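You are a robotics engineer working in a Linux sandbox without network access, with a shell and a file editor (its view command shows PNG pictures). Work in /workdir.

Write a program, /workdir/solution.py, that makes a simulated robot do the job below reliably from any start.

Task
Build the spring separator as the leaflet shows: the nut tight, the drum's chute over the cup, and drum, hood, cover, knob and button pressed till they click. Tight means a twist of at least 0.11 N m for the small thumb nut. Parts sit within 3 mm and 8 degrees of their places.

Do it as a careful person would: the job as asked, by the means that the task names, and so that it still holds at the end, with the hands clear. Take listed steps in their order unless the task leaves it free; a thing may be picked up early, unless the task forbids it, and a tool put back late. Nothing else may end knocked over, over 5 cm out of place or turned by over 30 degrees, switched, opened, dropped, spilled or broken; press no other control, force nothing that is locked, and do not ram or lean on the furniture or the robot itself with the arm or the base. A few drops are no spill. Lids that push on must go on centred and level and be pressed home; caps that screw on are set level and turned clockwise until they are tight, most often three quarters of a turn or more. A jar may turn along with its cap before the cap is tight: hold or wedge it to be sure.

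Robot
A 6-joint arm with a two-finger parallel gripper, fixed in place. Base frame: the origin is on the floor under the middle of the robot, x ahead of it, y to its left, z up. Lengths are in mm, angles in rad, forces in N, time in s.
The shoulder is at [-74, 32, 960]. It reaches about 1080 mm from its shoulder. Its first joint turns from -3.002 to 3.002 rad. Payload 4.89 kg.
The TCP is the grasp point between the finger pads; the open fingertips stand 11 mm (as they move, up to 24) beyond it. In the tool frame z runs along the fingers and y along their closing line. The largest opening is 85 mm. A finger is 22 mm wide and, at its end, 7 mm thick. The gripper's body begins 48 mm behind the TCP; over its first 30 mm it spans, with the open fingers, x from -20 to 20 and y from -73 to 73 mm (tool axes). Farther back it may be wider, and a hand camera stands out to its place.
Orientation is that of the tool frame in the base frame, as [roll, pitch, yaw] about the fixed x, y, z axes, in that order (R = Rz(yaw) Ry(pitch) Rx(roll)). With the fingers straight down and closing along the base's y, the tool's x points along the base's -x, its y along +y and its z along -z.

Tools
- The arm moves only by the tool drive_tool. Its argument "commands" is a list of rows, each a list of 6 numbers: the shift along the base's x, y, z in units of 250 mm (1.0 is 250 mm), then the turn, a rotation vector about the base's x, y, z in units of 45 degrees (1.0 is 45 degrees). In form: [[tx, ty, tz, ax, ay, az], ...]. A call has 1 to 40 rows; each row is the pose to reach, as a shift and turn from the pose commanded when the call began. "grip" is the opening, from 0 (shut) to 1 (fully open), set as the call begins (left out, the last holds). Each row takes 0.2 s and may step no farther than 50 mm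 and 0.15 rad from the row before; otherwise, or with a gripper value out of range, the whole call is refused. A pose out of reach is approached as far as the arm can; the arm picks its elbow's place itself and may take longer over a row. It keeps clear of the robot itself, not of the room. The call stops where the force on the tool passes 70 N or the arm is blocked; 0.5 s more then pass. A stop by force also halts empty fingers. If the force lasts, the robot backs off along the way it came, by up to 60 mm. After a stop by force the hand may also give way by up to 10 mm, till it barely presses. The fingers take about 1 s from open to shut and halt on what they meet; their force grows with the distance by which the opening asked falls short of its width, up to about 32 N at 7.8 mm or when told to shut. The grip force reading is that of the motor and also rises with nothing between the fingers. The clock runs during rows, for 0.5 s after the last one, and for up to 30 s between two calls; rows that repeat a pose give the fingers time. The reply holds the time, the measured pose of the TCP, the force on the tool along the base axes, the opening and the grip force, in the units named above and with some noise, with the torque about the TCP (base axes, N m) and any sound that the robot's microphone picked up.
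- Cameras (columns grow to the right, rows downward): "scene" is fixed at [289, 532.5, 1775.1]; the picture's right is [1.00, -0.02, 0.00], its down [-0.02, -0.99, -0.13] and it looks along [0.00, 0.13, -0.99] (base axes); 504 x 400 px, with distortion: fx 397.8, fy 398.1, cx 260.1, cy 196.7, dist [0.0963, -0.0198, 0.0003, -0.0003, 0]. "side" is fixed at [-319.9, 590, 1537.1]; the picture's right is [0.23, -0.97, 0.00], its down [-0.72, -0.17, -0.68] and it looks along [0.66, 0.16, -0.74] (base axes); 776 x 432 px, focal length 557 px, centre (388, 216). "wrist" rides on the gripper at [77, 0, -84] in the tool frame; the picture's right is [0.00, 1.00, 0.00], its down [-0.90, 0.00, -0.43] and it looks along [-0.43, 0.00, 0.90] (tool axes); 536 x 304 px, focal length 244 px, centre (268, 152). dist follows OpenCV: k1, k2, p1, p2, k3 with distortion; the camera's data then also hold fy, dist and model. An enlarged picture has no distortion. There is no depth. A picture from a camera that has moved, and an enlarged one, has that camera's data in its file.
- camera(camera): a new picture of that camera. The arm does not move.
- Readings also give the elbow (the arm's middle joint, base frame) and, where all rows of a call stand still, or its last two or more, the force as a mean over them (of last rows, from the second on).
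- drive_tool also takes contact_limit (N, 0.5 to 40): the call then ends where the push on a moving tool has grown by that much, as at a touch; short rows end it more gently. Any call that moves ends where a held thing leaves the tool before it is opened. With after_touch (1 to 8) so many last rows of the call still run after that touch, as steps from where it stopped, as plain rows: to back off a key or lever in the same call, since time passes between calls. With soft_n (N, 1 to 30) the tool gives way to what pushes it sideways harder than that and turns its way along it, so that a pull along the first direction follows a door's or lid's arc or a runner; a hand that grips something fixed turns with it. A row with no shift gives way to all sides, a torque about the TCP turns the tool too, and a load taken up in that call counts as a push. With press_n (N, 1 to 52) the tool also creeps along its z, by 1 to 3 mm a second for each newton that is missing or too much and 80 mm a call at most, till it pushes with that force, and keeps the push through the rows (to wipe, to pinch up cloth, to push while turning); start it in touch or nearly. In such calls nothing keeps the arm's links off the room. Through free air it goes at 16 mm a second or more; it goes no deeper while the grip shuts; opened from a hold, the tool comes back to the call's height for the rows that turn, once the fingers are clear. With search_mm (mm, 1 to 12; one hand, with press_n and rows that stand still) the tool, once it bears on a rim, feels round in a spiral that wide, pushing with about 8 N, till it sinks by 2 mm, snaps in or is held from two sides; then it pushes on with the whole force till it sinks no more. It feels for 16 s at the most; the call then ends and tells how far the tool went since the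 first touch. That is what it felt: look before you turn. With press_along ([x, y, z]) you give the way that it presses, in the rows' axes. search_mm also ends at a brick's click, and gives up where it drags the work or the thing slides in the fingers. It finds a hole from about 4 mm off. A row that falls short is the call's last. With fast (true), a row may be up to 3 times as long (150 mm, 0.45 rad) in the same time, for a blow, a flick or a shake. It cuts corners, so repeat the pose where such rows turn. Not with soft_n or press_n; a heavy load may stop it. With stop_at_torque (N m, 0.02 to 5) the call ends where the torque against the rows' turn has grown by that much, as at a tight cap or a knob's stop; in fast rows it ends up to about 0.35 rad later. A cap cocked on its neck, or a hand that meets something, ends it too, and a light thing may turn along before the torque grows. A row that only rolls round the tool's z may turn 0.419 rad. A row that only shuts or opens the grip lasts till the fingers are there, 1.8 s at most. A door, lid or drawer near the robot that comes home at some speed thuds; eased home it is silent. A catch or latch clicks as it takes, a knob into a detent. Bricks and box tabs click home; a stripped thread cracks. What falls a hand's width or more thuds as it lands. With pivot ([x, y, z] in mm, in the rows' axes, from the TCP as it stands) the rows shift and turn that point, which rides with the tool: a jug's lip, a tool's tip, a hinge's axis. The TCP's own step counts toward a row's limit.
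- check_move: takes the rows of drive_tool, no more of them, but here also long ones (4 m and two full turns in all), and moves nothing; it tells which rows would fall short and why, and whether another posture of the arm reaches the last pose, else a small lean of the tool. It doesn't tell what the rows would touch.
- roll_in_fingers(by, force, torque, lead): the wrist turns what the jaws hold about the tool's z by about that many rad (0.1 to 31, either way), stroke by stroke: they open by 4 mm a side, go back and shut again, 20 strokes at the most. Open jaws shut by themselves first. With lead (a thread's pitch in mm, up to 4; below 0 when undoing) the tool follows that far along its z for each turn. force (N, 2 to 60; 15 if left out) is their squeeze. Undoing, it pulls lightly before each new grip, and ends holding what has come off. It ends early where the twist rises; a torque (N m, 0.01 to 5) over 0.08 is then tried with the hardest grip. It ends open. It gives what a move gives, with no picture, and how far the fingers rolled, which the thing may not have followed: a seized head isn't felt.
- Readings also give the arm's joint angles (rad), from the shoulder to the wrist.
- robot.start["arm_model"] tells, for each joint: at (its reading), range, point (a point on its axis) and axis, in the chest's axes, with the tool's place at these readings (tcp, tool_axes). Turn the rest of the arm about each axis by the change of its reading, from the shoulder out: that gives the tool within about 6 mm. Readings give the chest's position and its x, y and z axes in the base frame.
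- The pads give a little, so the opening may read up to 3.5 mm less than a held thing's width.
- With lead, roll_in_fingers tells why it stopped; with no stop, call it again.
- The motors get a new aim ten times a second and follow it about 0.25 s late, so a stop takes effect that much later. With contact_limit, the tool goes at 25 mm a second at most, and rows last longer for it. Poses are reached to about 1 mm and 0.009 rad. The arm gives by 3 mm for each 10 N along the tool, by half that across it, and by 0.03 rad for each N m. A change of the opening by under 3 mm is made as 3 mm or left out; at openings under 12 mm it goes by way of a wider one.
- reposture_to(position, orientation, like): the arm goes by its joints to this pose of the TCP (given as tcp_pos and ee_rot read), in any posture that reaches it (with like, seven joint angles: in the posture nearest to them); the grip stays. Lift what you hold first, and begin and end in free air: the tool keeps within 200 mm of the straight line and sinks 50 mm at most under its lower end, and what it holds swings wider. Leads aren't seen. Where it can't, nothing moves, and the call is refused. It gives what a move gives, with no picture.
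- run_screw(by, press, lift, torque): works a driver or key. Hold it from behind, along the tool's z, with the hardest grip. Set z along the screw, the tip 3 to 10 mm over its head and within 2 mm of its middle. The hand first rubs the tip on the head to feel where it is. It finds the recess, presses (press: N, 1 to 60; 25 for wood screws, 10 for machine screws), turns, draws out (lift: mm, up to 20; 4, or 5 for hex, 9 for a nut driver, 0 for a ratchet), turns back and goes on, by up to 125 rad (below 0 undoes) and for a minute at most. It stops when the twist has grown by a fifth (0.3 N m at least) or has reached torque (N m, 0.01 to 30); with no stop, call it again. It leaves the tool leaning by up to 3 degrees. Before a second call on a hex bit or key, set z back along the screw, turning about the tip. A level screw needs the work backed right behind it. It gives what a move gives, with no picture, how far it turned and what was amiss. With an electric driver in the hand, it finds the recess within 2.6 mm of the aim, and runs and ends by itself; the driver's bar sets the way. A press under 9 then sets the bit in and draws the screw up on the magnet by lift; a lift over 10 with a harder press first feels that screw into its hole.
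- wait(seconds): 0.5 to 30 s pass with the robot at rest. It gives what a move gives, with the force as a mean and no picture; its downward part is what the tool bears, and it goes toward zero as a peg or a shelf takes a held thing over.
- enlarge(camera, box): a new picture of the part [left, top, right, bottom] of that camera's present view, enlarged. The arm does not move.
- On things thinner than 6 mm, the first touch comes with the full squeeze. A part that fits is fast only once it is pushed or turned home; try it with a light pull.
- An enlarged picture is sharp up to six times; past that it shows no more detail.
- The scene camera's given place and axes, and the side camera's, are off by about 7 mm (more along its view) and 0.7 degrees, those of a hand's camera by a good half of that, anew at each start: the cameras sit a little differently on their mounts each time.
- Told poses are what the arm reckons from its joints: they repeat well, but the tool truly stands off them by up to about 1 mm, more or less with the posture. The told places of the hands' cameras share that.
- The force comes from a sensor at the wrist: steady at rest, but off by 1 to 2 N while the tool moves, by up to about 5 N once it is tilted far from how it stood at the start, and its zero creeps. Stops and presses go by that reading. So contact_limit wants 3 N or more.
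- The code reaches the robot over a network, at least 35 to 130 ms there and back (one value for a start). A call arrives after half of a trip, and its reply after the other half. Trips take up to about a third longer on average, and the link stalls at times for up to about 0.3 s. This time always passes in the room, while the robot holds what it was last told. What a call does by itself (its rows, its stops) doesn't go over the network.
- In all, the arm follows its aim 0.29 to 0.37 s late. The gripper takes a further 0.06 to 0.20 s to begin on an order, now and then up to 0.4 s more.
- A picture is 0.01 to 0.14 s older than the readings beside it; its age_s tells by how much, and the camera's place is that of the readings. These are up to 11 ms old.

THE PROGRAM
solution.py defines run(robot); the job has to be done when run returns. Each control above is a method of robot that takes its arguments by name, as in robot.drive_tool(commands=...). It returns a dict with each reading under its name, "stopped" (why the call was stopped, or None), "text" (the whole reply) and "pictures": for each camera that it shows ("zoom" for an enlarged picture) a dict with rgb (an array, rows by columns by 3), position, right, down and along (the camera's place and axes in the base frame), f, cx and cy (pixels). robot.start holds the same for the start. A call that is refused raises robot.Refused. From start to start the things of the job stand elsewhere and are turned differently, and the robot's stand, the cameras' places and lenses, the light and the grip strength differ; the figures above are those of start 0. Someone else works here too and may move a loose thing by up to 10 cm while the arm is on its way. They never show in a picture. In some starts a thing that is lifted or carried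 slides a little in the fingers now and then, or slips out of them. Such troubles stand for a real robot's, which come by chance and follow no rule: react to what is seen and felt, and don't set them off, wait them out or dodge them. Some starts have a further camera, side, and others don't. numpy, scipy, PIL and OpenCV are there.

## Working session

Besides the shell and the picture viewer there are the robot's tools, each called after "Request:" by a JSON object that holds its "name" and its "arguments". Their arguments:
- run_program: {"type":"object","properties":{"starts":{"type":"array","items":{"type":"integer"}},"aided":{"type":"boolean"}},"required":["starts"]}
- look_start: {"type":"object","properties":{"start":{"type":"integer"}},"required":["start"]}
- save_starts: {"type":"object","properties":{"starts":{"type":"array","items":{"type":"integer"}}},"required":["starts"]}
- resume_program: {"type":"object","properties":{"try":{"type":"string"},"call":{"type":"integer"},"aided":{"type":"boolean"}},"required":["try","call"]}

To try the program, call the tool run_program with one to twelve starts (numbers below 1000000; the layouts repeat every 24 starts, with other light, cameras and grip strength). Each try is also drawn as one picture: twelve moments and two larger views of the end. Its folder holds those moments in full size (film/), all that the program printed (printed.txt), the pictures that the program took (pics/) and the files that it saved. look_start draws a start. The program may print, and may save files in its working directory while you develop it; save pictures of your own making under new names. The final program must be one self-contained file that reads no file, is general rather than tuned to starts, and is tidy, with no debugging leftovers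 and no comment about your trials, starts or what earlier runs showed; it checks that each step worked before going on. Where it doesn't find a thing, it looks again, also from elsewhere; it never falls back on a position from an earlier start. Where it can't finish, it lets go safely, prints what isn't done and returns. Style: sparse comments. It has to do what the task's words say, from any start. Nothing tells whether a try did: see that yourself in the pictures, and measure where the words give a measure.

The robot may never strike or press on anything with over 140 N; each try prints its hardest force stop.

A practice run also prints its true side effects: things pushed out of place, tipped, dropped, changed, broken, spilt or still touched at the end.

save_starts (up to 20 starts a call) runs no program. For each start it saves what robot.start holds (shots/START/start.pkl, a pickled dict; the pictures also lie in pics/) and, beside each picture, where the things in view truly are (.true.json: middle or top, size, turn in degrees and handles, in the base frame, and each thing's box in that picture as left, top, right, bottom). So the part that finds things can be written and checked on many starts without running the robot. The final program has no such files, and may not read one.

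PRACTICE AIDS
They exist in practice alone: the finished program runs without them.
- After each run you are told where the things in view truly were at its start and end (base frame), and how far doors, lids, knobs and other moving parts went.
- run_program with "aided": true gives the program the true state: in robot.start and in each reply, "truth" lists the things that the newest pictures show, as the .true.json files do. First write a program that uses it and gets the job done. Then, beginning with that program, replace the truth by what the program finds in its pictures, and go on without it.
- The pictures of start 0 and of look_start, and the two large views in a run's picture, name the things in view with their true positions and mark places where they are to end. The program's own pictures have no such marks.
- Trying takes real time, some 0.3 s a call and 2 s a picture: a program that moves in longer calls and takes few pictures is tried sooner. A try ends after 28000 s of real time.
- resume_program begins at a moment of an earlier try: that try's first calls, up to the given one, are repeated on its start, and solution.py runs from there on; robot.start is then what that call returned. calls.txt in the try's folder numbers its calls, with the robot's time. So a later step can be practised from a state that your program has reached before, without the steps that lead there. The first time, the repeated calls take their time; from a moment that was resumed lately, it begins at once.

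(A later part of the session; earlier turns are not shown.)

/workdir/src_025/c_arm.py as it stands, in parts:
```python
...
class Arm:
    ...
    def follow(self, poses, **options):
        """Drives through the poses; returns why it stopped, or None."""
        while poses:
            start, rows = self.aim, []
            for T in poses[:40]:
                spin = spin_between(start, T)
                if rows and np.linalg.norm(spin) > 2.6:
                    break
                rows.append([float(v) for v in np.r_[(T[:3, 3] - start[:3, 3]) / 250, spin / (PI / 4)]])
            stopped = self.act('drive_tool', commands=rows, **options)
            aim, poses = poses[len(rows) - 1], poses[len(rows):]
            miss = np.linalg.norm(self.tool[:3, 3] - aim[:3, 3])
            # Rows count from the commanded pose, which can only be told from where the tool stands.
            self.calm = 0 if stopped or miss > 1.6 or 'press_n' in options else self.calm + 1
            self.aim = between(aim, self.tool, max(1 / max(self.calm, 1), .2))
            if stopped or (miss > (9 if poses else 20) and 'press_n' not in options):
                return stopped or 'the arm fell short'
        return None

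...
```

View /workdir/runs/030_start7202/film.png

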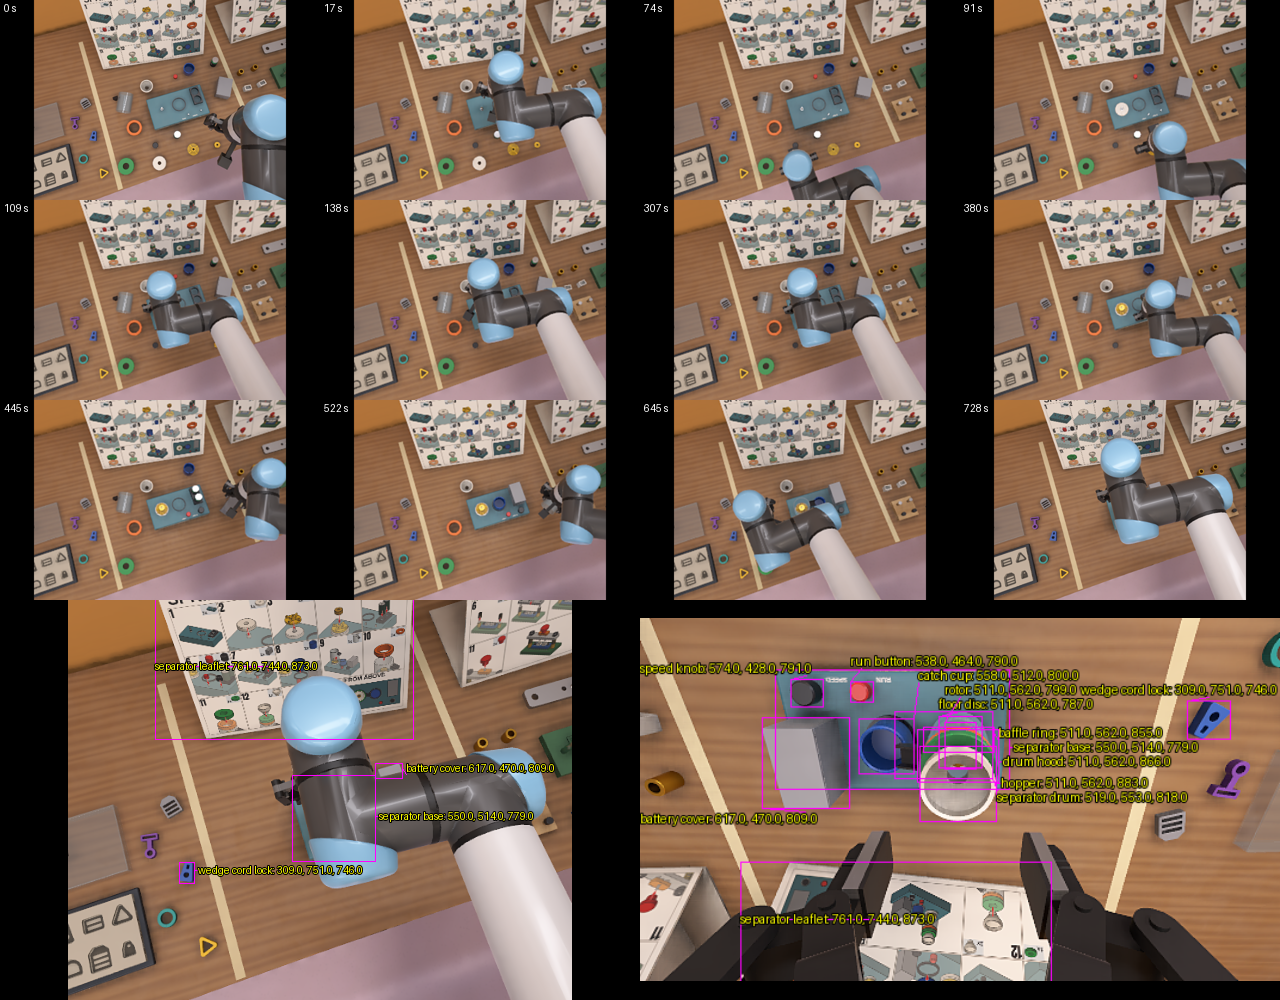

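```bash
cd /workdir && awk '{printf "%s:%s:%s ", $1,$2,$4} END{print ""}' runs/030_start7202/calls.txt | sed 's/drive_tool/d/g; s/enlarge/e/g; s/camera/c/g' | fold -w 200; ls runs/030_start7202/pics | head -400 | tr '\n' ' ' | sed 's/\.png//g' | tr ' ' '\n' | grep -v json | tr '\n' ' ' | fold -w 200
```

```text
1:0.2:c 2:4.5:e 3:8.8:d 4:8.8:e 5:12.8:d 6:12.9:e 7:17.4:d 8:20.4:d 9:20.4:e 10:20.5:e 11:30.6:d 12:30.6:c 13:31.4:e 14:33.4:e 15:33.5:e 16:33.6:e 17:33.6:e 18:33.7:e 19:33.8:e 20:33.9:e 21:33.9:e 22:
34.0:e 23:66.5:d 24:66.6:e 25:68.1:d 26:69.4:d 27:69.5:e 28:71.3:d 29:73.5:d 30:74.4:d 31:77.9:d 32:77.9:e 33:78.0:e 34:78.1:e 35:79.0:d 36:80.1:d 37:81.5:d 38:85.1:d 39:85.2:e 40:86.3:d 41:87.5:d 42:
87.5:e 43:87.6:e 44:91.0:d 45:91.0:e 46:93.0:d 47:94.3:d 48:94.4:e 49:96.4:d 50:98.0:d 51:98.9:d 52:101.6:d 53:101.7:e 54:102.0:e 55:102.0:e 56:103.0:d 57:104.1:d 58:105.5:d 59:108.6:d 60:108.7:e 61:1
10.5:d 62:111.6:d 63:111.7:e 64:111.8:e 65:114.7:d 66:114.7:e 67:116.7:d 68:118.0:d 69:118.0:e 70:119.6:d 71:121.3:d 72:121.4:e 73:121.5:e 74:121.5:e 75:121.6:e 76:126.8:d 77:126.8:e 78:128.9:d 79:130
.2:d 80:130.3:e 81:132.2:d 82:133.8:d 83:134.7:d 84:138.0:d 85:138.1:e 86:138.2:e 87:138.3:e 88:139.2:d 89:140.3:d 90:141.7:d 91:143.3:d 92:143.4:e 93:207.6:roll_in_fingers 94:270.0:roll_in_fingers 95
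:306.6:roll_in_fingers 96:308.2:d 97:309.3:d 98:309.3:e 99:309.4:e 100:312.2:d 101:312.2:e 102:314.4:d 103:315.7:d 104:315.8:e 105:318.3:d 106:319.8:d 107:320.8:d 108:322.9:d 109:323.0:e 110:323.0:e 1
11:323.1:e 112:324.3:d 113:325.4:d 114:326.7:d 115:329.0:d 116:329.1:e 117:330.9:d 118:332.2:d 119:332.3:e 120:332.4:e 121:334.5:d 122:334.6:e 123:336.8:d 124:338.2:d 125:338.2:e 126:340.8:d 127:342.3
:d 128:343.2:d 129:345.8:d 130:345.8:e 131:347.0:d 132:347.1:e 133:347.1:e 134:347.2:e 135:348.4:d 136:349.5:d 137:350.9:d 138:353.2:d 139:353.3:e 140:354.5:d 141:355.8:d 142:355.8:e 143:355.9:e 144:3
59.2:d 145:359.3:e 146:361.4:d 147:362.7:d 148:362.7:e 149:364.7:d 150:366.2:d 151:367.1:d 152:370.7:d 153:370.8:e 154:372.0:d 155:372.1:e 156:372.2:e 157:372.3:e 158:373.2:d 159:374.4:d 160:375.7:d 1
61:377.6:d 162:377.7:e 163:379.7:d 164:380.8:d 165:381.9:d 166:383.0:d 167:383.1:e 168:383.2:e 169:385.3:d 170:385.3:e 171:387.3:d 172:388.6:d 173:388.7:e 174:390.7:d 175:392.1:d 176:393.0:d 177:395.7
:d 178:395.8:e 179:397.0:d 180:397.0:e 181:397.1:e 182:397.2:e 183:398.2:d 184:399.3:d 185:400.6:d 186:402.8:d 187:402.9:e 188:404.8:d 189:406.0:d 190:407.1:d 191:408.2:d 192:408.3:e 193:408.4:e 194:4
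13.6:d 195:413.6:e 196:417.7:d 197:419.0:d 198:419.1:e 199:422.2:d 200:424.4:d 201:425.3:d 202:430.2:d 203:430.3:e 204:431.6:d 205:433.7:d 206:435.3:d 207:436.6:d 208:438.4:d 209:442.2:d 210:442.3:e 2
11:444.7:d 212:446.0:d 213:446.1:e 214:448.8:d 215:450.3:d 216:451.2:d 217:454.4:d 218:454.4:e 219:454.5:e 220:454.6:e 221:455.6:d 222:456.7:d 223:458.0:d 224:462.5:d 225:462.6:e 226:464.5:d 227:465.6
:d 228:466.8:d 229:468.1:d 230:469.6:d 231:471.1:d 232:472.6:d 233:474.5:d 234:475.6:d 235:476.7:d 236:476.8:e 237:477.0:e 238:479.4:d 239:479.4:e 240:481.0:d 241:482.3:d 242:482.4:e 243:484.7:d 244:4
86.7:d 245:487.6:d 246:492.2:d 247:492.3:e 248:493.4:d 249:493.5:e 250:493.6:e 251:493.7:e 252:494.7:d 253:495.8:d 254:497.1:d 255:498.8:d 256:498.9:e 257:500.0:d 258:501.2:d 259:501.2:e 260:501.3:e 2
61:506.4:d 262:506.4:e 263:510.4:d 264:511.7:d 265:511.8:e 266:514.9:d 267:517.1:d 268:518.0:d 269:522.5:d 270:522.6:e 271:523.8:d 272:525.9:d 273:527.3:d 274:528.6:d 275:529.9:d 276:532.4:d 277:532.4
:e 278:535.3:d 279:536.8:d 280:536.9:e 281:540.4:d 282:542.6:d 283:543.5:d 284:549.6:d 285:549.6:e 286:550.9:d 287:552.5:wait 288:554.0:d 289:558.7:d 290:560.2:wait 291:561.1:d 292:562.3:d 293:564.6:d
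 294:564.7:e 295:564.7:e 296:564.8:e 297:564.9:e 298:571.8:d 299:571.9:e 300:575.0:d 301:576.3:d 302:576.4:e 303:579.9:d 304:582.1:d 305:583.1:d 306:588.8:d 307:588.8:e 308:589.9:d 309:592.0:d 310:593
.7:d 311:595.0:d 312:597.0:d 313:601.7:d 314:601.8:e 315:604.3:d 316:605.6:d 317:605.6:e 318:608.2:d 319:610.4:d 320:611.3:d 321:616.8:d 322:618.7:d 323:618.8:e 324:619.0:e 325:619.1:e 326:620.1:d 327
:621.2:d 328:622.5:d 329:626.2:d 330:626.3:e 331:628.2:d 332:629.4:d 333:630.7:d 334:632.0:d 335:633.3:d 336:634.9:d 337:636.5:d 338:639.2:d 339:640.3:d 340:641.3:d 341:642.2:d 342:642.2:e 343:642.3:e
 344:644.8:d 345:644.8:e 346:646.4:d 347:647.8:d 348:647.8:e 349:649.7:d 350:651.9:d 351:652.8:d 352:658.5:d 353:658.7:e 354:658.8:e 355:658.8:e 356:659.8:d 357:661.0:d 358:662.4:d 359:664.3:d 360:664
.4:e 361:665.5:d 362:666.7:d 363:666.7:e 364:666.8:e 365:671.4:d 366:671.5:e 367:673.0:d 368:674.4:d 369:674.4:e 370:676.4:d 371:678.5:d 372:679.5:d 373:682.6:d 374:682.7:e 375:682.7:e 376:682.8:e 377
:683.8:d 378:685.0:d 379:686.3:d 380:688.1:d 381:688.1:e 382:690.1:d 383:691.2:d 384:692.3:d 385:693.4:d 386:695.0:d 387:696.3:d 388:697.8:d 389:700.4:d 390:701.5:d 391:702.5:d 392:703.4:d 393:703.4:e
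 394:703.5:e 395:706.0:d 396:706.0:e 397:707.6:d 398:708.9:d 399:708.9:e 400:711.0:d 401:713.2:d 402:714.1:d 403:716.9:d 404:716.9:e 405:717.0:e 406:717.1:e 407:718.1:d 408:719.2:d 409:720.6:d 410:722
.9:d 411:722.9:e 412:725.2:d 413:726.3:d 414:726.4:e 415:726.5:e 416:727.9:d 
000_scene 000_side 000_wrist 001_scene 002_zoom 005_zoom 007_zoom 011_zoom 012_zoom 015_scene 016_zoom 017_zoom 018_zoom 019_zoom 020_zoom 021_zoom 022_zoom 023_zoom 024_zoom 025_zoom 028_zoom 031_zoo
m 037_zoom 038_zoom 039_zoom 046_zoom 049_zoom 050_zoom 053_zoom 056_zoom 063_zoom 064_zoom 065_zoom 071_zoom 074_zoom 075_zoom 078_zoom 081_zoom 085_zoom 086_zoom 087_zoom 088_zoom 090_zoom 094_zoom 
100_zoom 101_zoom 102_zoom 107_zoom 116_zoom 117_zoom 119_zoom 122_zoom 128_zoom 129_zoom 130_zoom 135_zoom 138_zoom 139_zoom 141_zoom 144_zoom 150_zoom 152_zoom 153_zoom 154_zoom 159_zoom 162_zoom 16
3_zoom 166_zoom 169_zoom 174_zoom 176_zoom 177_zoom 178_zoom 183_zoom 189_zoom 190_zoom 192_zoom 195_zoom 200_zoom 202_zoom 203_zoom 204_zoom 210_zoom 215_zoom 216_zoom 218_zoom 221_zoom 227_zoom 234_
zoom 238_zoom 243_zoom 244_zoom 245_zoom 250_zoom 262_zoom 263_zoom 265_zoom 268_zoom 273_zoom 275_zoom 276_zoom 277_zoom 283_zoom 286_zoom 287_zoom 289_zoom 292_zoom 298_zoom 305_zoom 308_zoom 313_zo
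om 323_zoom 324_zoom 325_zoom 326_zoom 328_zoom 331_zoom 337_zoom 344_zoom 347_zoom 354_zoom 355_zoom 356_zoom 361_zoom 373_zoom 374_zoom 377_zoom 380_zoom 385_zoom 386_zoom 387_zoom 392_zoom 395_zoom
 396_zoom 398_zoom 401_zoom 407_zoom 408_zoom 409_zoom 414_zoom 426_zoom 427_zoom 429_zoom 432_zoom 438_zoom 439_zoom 440_zoom 445_zoom 448_zoom 449_zoom 
```

```bash
cd /workdir && cat src/c_arm.py; cat dev/hook.py; cat dev/mkresume.py
```

```text
# ---------------------------------------------------------------- the arm

class Kinematics:
    """Closed-form kinematics of the arm in its elbow-up posture."""

    def __init__(self, start):
        model = start['arm_model']
        used = [0, 1, 3, 4, 5, 6]
        point = np.array(model['point'])[used]
        axis = np.array(model['axis'])[used]
        self.range = np.array(model['range'])[used]
        self.origin = point[0] + np.array(start['chest position'])

        def across(a, b):
            return np.linalg.norm(np.cross(b - a, axis[1]))
        self.upper, self.fore = across(point[1], point[2]), across(point[2], point[3])
        self.side = (point[4] - point[0]) @ axis[1]
        self.fore_side = (point[3] - point[0]) @ axis[1]
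        self.link = abs((point[5] - point[4]) @ axis[4])
        self.hand = abs((np.array(model['tcp']) - point[4]) @ axis[5])

    def joints(self, T):
        """Joint angles for poses, and the reach that is left over (mm; below 0: out of reach)."""
        x, z = T[..., :3, 0], T[..., :3, 2]
        wrist = T[..., :3, 3] - self.hand * z - self.origin
        far = np.maximum(np.hypot(wrist[..., 0], wrist[..., 1]), self.side + 1)
        q1 = np.arctan2(wrist[..., 1], wrist[..., 0]) - np.arcsin(self.side / far)
        out = np.stack([np.cos(q1), np.sin(q1), 0 * q1], -1)
        left = np.cross(Z, out)
        u = unit(np.cross(z, left))
        end = wrist - self.link * u
        r, h = (end * out).sum(-1), end[..., 2]
        d = np.hypot(r, h)
        q3 = np.arccos(np.clip((d * d - self.upper ** 2 - self.fore ** 2) / (2 * self.upper * self.fore), -1, 1))
        q2 = np.arctan2(r, h) - np.arctan2(self.fore * np.sin(q3), self.upper + self.fore * np.cos(q3))
        q4 = q2 + q3 + np.arctan2(u[..., 2], (u * out).sum(-1))
        q5 = np.arccos(np.clip((z * left).sum(-1), -1, 1))
        q6 = np.arctan2((x * np.cross(u, z)).sum(-1), -(x * u).sum(-1))
        q = np.stack([q1, q2, q3, q4, q5, q6], -1)
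        within = np.all((q > self.range[:, 0] + .06) & (q < self.range[:, 1] - .06), -1) & (np.sin(q5) > .35)
        spare = self.upper + self.fore - d
        return q, np.where(within | (spare < 2), spare, -50.)

    def chain(self, q):
        """The tool's pose and the centres of elbow and wrist joints."""
        out = level(q[0])
        left = np.cross(Z, out)
        pitch = q[3] - q[1] - q[2]
        u = out * np.cos(pitch) + Z * np.sin(pitch)
        elbow = self.origin + self.fore_side * left + self.upper * (out * np.sin(q[1]) + Z * np.cos(q[1]))
        first = elbow + self.fore * (out * np.sin(q[1] + q[2]) + Z * np.cos(q[1] + q[2]))
        second = first + (self.side - self.fore_side) * left
        third = second + self.link * u
        z = left * np.cos(q[4]) + np.cross(left, u) * np.sin(q[4])
        x = -u * np.cos(q[5]) + np.cross(u, z) * np.sin(q[5])
        return pose(third + self.hand * z, np.stack([x, np.cross(z, x), z], 1)), (elbow, first, second, third)

    def balls(self, T):
        """Balls (x, y, z, radius) that cover forearm and wrist."""
        _, (elbow, first, second, third) = self.chain(self.joints(T)[0])
        left, u = unit(second - first), unit(third - second)
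        centres = [elbow + (first - elbow) * t for t in np.linspace(0, 1, 8)]
        centres += [first - 25 * left, (first + second) / 2, second, second - 25 * u, (second + third) / 2, third]
        return np.c_[centres, np.full(len(centres), 54.)]


def hand_balls(width):
    """Balls (x, y, z, radius) that cover fingers, gripper and camera, in the tool frame."""
    tip, half = reach_out(width), width / 2
    balls = []
    for s in (-1, 1):
        balls += [(x, s * (half + 3.3), tip - d, 3.5) for x in (-7.5, -2.5, 2.5, 7.5) for d in (3.5, 9, 15, 22, 29, 35)]
        balls += [(x, s * (half + 9.5), tip - d, 5) for x in (-4, 4) for d in (10, 17, 24, 32)]
        knuckle = np.array([0, s * (half + 21), tip - 50])
        top = np.array([0, s * np.interp(width, [0, 44, 85], [54, 61, 63]), np.interp(width, [0, 85], [-65, -88])])
        balls += [(*(knuckle + (top - knuckle) * t + X * x), 12) for t in (0, .33, .67, 1) for x in (-6, 6)]
        balls += [(x, s * (half + 7), tip - 48, 9) for x in (-11, 0, 11)]
        balls += [(0, s * 22, -76, 25)]
    balls += [(0, 0, -z, 42) for z in (112, 135, 160, 185, 210)]
    balls += [(-40, 0, -z, 21) for z in (98, 112)] + [(84, 0, -100, 24), (55, 0, -113, 14)]
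    return np.array(balls)


def placed_balls(T, balls):
    return np.c_[apply(T, balls[:, :3]), balls[:, 3]]


class Arm:
    """Moves the tool and keeps track of the commanded pose."""
    MOUNT = pose((77.2, 0, -84.45), turn(-Y * np.radians(25.5)) @ turn(Z * PI / 2))

    def __init__(self, robot):
        self.robot = robot
        self.kin = Kinematics(robot.start)
        self.reading = robot.start
        self.aim, self.calm = self.tool, 1
        self.sounds = ''
        self.mount = self.MOUNT
        told = View(robot.start['pictures']['wrist']).told
        self.offsets = [(told @ inverse(self.MOUNT))[:3, 3] - self.tool[:3, 3]]
        self.lens = {name: View(picture) for name, picture in robot.start['pictures'].items()}

    @property
    def tool(self):
        return pose(self.reading['tcp_pos'], Rotation.from_euler('xyz', self.reading['ee_rot']).as_matrix())

    @property
    def width(self):
        return self.reading['gripper_width']

    def call(self, control, **arguments):
        try:
            return getattr(self.robot, control)(**arguments)
        except self.robot.Refused as refusal:
            raise Trouble(refusal) from None

    def act(self, control, **arguments):
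        """Runs a control and keeps its readings; returns why it stopped, or None."""
        self.reading = self.call(control, **arguments)
        self.sounds += ' '.join(line for line in self.reading['text'].splitlines() if line.startswith('heard'))
        return self.reading['stopped']

    def follow(self, poses, **options):
        """Drives through the poses; returns why it stopped, or None."""
        while poses:
            start, rows = self.aim, []
            for T in poses[:40]:
                spin = spin_between(start, T)
                if rows and np.linalg.norm(spin) > 2.6:
                    break
                rows.append([float(v) for v in np.r_[(T[:3, 3] - start[:3, 3]) / 250, spin / (PI / 4)]])
            stopped = self.act('drive_tool', commands=rows, **options)
            aim, poses = poses[len(rows) - 1], poses[len(rows):]
            miss = np.linalg.norm(self.tool[:3, 3] - aim[:3, 3])
            # Rows count from the commanded pose, which can only be told from where the tool stands.
            self.calm = 0 if stopped or miss > 1.6 or 'press_n' in options else self.calm + 1
            self.aim = between(aim, self.tool, max(1 / max(self.calm, 1), .2))
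            if stopped or (miss > (9 if poses else 20) and 'press_n' not in options):
                return stopped or 'the arm fell short'
        return None

    def press(self, force, rows=4, **options):
        return self.follow([self.aim] * rows, press_n=force, press_along=[0., 0., -1.], **options)

    def roll(self, **options):
        self.act('roll_in_fingers', **options)
        self.aim, self.calm = self.tool, 0

    def line(self, T, step=40., start=None):
        start = self.aim if start is None else start
        steps = np.linalg.norm(T[:3, 3] - start[:3, 3]) / step, np.linalg.norm(spin_between(start, T)) / .13, 1
        n = int(np.ceil(max(steps)))
        return [between(start, T, k / n) for k in range(1, n + 1)]

    def swing(self, start, T):
        """Poses along the straight way in joint space."""
        q0, q1 = self.kin.joints(start)[0], self.kin.joints(T)[0]
        fine = [self.kin.chain(q0 + (q1 - q0) * t)[0] for t in np.linspace(0, 1, 200)]
        poses, last = [], start
        for now, then in zip(fine[1:], fine[2:]):
            spin = np.arccos(np.clip((np.trace(then[:3, :3] @ last[:3, :3].T) - 1) / 2, -1, 1))
            if np.linalg.norm(then[:3, 3] - last[:3, 3]) > 40 or spin > .135:
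                poses.append(now)
                last = now
        return poses + [T]

    def go(self, T, step=40., settle=1, **options):
        return self.follow(self.line(T, step) + [T] * settle, **options)

    def grip(self, width):
        return self.follow([self.aim], grip=float(np.clip(width / 85, 0, 1)))

    def bulk(self):
        """Solids that cover the arm and the hand as they stand."""
        balls = np.vstack([self.kin.balls(self.tool), placed_balls(self.tool, hand_balls(self.width))[::3]])
        return [ball[:3] + unit(block(*[(-1, 0, 1)] * 3)) * (ball[3] + 20) for ball in balls]

    def look(self, points=None, camera='wrist', margin=1.25):
        """A picture, enlarged to frame the points."""
        lens = self.lens[camera]
        if camera == 'wrist':
            lens.T = self.tool @ self.mount
        box = None
        if points is not None:
            points = np.asarray(points, float).reshape(-1, 3)
            uv = np.clip(lens.project(points), 0, lens.size)
            low, high = uv.min(0), uv.max(0)
            share = max(((high - low) * margin / lens.size).max(), lens.scale(points.mean(0)) / 4.5)
            half = lens.size / 2 * np.clip(share, 1 / 6, 1)
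            middle = np.clip((low + high) / 2, half, lens.size - half)
            box = [float(v) for v in np.clip(np.r_[middle - half, middle + half], 0, np.tile(lens.size, 2))]
        reply = self.call('enlarge', camera=camera, box=box) if box else self.call('camera', camera=camera)
        view = View(next(iter(reply['pictures'].values())))
        if camera != 'wrist':
            view.T = lens.T @ inverse(lens.told) @ view.told
            return view
        view.tool = view.told @ inverse(self.MOUNT)
        if len(self.offsets) < 5:
            self.offsets.append(view.tool[:3, 3] - self.tool[:3, 3])
        view.tool = shifted(view.tool, -np.mean(self.offsets, 0))
        view.T = view.tool @ self.mount
        view.width = self.width
        view.hand = [apply(view.tool, solid(self.width, side)) for solid in (pad, finger_back) for side in (-1, 1)]
        return view


# ---- development hooks
import pickle, time, traceback
np.set_printoptions(precision=2, suppress=True, linewidth=200)
LOG=[]; NCALL=[0]
import builtins,sys
_lf=[]
def note(*a,**k):
    if not _lf: _lf.append(open('log.txt','w'))
    builtins.print(*a,file=_lf[0],flush=True)
def tell(*a): note(*a);builtins.print(*a)
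print=tell
STD=('time','tcp_pos','ee_rot','contact_force','moment','gripper_width','grip_force','joint angles','elbow','chest position','chest axes',"joints allow a turn about the tool's z of",'mean force')
class Spy:
    def __init__(s,robot): s._r=robot;s.start=robot.start;s.Refused=robot.Refused;s.truth=robot.start.get('truth')
    def __getattr__(s,k):
        f=getattr(s._r,k)
        def g(**kw):
            NCALL[0]+=1
            r=f(**kw)
            if r.get('truth'): s.truth=r['truth']
            if 'tcp_pos' in r:
                ex=[l[:230] for l in r['text'].split('\n') if l.split(':')[0] not in STD and not l.startswith('stops so far')]
                o={a:(round(b,2) if isinstance(b,float) else b) for a,b in kw.items() if a!='commands'}
                note('  #%d %s t=%.0f'%(NCALL[0],k[:5],r['time']),len(kw.get('commands',[])),o,r['tcp_pos'],'F',r['contact_force'],'M',r['moment'],'w',r['gripper_width'],r['grip_force'],*ex)
            return r
        return g
_look=Arm.look
def look(self,*a,**k):
    v=_look(self,*a,**k);v.n=NCALL[0]
    v.rec=dict(n=v.n,rgb=v.rgb,f=v.f,c=v.centre,T=v.T.copy(),told=v.told,tool=getattr(v,'tool',None),w=getattr(v,'width',None),fits=[],truth=self.robot.truth,who=[f.name for f in traceback.extract_stack() if f.name not in ('look','g','tiles','<listcomp>')][-4:])
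    r=getattr(getattr(self,'owner',None),'room',None)
    if r is not None: v.rec['room']=dict(base=r.base,table=r.table,built=dict(r.built),loose=dict(r.loose))
    LOG.append(v.rec);return v
Arm.look=look
def shname(sh): return next((k for k,s in SHAPES.items() if s is sh),'?')
def desc(T): return '%s yaw %.1f tilt %.1f'%(T[:3,3],np.degrees(heading(T[:3,0])),np.degrees(angle(T[:3,2],Z)))
_support=support
def support(view,shape,T,blockers=(),within=1.6):
    s=_support(view,shape,T,blockers,within)
    if hasattr(view,'rec'):
        view.rec['fits'].append((shname(shape),T,list(blockers),s));view.rec['T']=view.T.copy()
        note('  @%d %s %s support %.2f'%(view.n,view.rec['who'][-1],shname(shape),s),desc(T))
    return s
_best_fit=best_fit
def best_fit(view,kind,poses,hidden):
    r=_best_fit(view,kind,poses,hidden)
    if hasattr(view,'rec') and view.rec['who'][-1] not in ('survey','look_around') and sys._getframe(1).f_code.co_name not in ('weigh','<listcomp>','find_chute'):
        note('  @%d %s %s fit %.2f'%(view.n,view.rec['who'][-1],kind,r[0]),desc(r[1]))
        view.rec['fits'].append((kind,r[1],list(hidden),r[0]))
    return r
def traced(cls,name,fmt):
    f=getattr(cls,name)
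    def g(self,*a,**k):
        t=time.process_time();r=f(self,*a,**k);note(name,fmt(self,a,r),'cpu %.1f'%(time.process_time()-t));return r
    setattr(cls,name,g)
def lean(T): return round(float(np.degrees(angle(T[:3,2],-Z))))
traced(Planner,'next_move',lambda s,a,r:(a[0].name,r[0],round(float(r[1][0]),1))+(() if r[1][1] is None else (r[1][1].width,'lean',lean(r[1][2]@r[1][1].T),lean(r[1][3]@r[1][1].T),'q6',s.kin.joints(np.array([r[1][2]@r[1][1].T,r[1][3]@r[1][1].T]))[0][:,5],r[1][3][:2,3])))
_ch=Builder.check_hold
def check_hold(self,*a,**k):
    h=self.held.T;r=_ch(self,*a,**k);g=self.held.T
    note('hold',self.held.step.name,r,'shift',g[:3,3]-h[:3,3],'turn',np.degrees(Rotation.from_matrix(g[:3,:3]@h[:3,:3].T).as_rotvec()));return r
Builder.check_hold=check_hold
traced(Builder,'lower',lambda s,a,r:(a[0].name,bool(r),np.round(s.offset(a[1]),2)))
traced(Builder,'finish',lambda s,a,r:(a[0].name,bool(r),s.room.built[a[0].name][:3,3]-a[0].home[:3,3],s.arm.sounds))
traced(Worker,'survey',lambda s,a,r:''.join('\n   %s %s'%(k,desc(T)) for k,T in s.room.loose.items()))
traced(Worker,'calibrate',lambda s,a,r:(s.arm.mount[:3,3],desc(s.room.base)))
traced(Worker,'find_base',lambda s,a,r:r)
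traced(Worker,'search',lambda s,a,r:(a[0].name,desc(s.room.loose[a[0].name]) if a[0].name in s.room.loose else 'home'))
traced(Worker,'examine',lambda s,a,r:(a[0].name,r[0].n,desc(r[1]),apply(r[1],a[0].shape.middle)))
for _n in ('slide_base','put_back'): traced(Builder,_n,lambda s,a,r:a)
_adv=Builder.advance
def advance(self,step):
    try: return _adv(self,step)
    except Trouble as e: note('TROUBLE',NCALL[0],step.name,str(e)[:100]);raise
Builder.advance=advance
_winit=Worker.__init__
def winit(self,robot): _winit(self,robot);self.arm.owner=self
Worker.__init__=winit
_run=run
def run(robot):
    t0=time.time()
    try: _run(Spy(robot))
    except Exception: tell(traceback.format_exc()[-700:])
    tell('real %.0f s, %d calls'%(time.time()-t0,NCALL[0]))
    pickle.dump(LOG,open('LOG.pkl','wb'))
# usage: mkresume.py LOGRUN N step x y yaw lastx lasty -> dev/resume.py
exec(open('/workdir/dev/t_stuck.py').read().split("\nif __name")[0])
run,n,name=sys.argv[1],int(sys.argv[2]),sys.argv[3];x,y,yaw,lx,ly=map(float,sys.argv[4:9])
L=pickle.load(open(f'/workdir/runs/{run}/LOG.pkl','rb'));d=[d for d in L if d['n']>=n and d['tool'] is not None][0]
s,_=load(int(run.split('start')[1])%24);r=d['room']
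tl=lambda a:np.asarray(a).tolist()
st=dict(model={k:tl(v) for k,v in s['arm_model'].items()},chest=tl(s['chest position']),mount=tl(inverse(d['tool'])@d['T']),table=float(r['table']),built={k:tl(v) for k,v in r['built'].items()},base=tl(pose((x,y,r['table']),turn(Z*np.radians(yaw)))),name=name,last=[lx,ly,800.])
open('/workdir/dev/resume.py','w').write('''

ST=%r
def _run(robot):
    now=dict(robot.start);now['arm_model']=ST['model'];now['chest position']=ST['chest']
    now['pictures']={c:robot.camera(camera=c)['pictures'][c] for c in ('wrist','scene')};robot.start=now
    b=Builder(robot);room=b.room;b.arm.mount=np.array(ST['mount']);room.table=ST['table'];room.base=np.array(ST['base'])
    room.built={k:np.array(v) for k,v in ST['built'].items()}
    b.back_off();b.find_base();b.survey();room.loose.pop(ST['name'],None);b.last_seen[ST['name']]=np.array(ST['last'])
    b.tight='nut' in room.built
    for step in STEPS:
        if step.name not in ST['built']:
            _a=b.advance
            if step.name==ST['name']:
                def first(step):
                    b.advance=_a;raise Trouble('resumed')
                b.advance=first
            b.complete(step);note('MISSES',b.misses)
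            if step.name==ST['name']: break
    b.retire()
'''%st)
```

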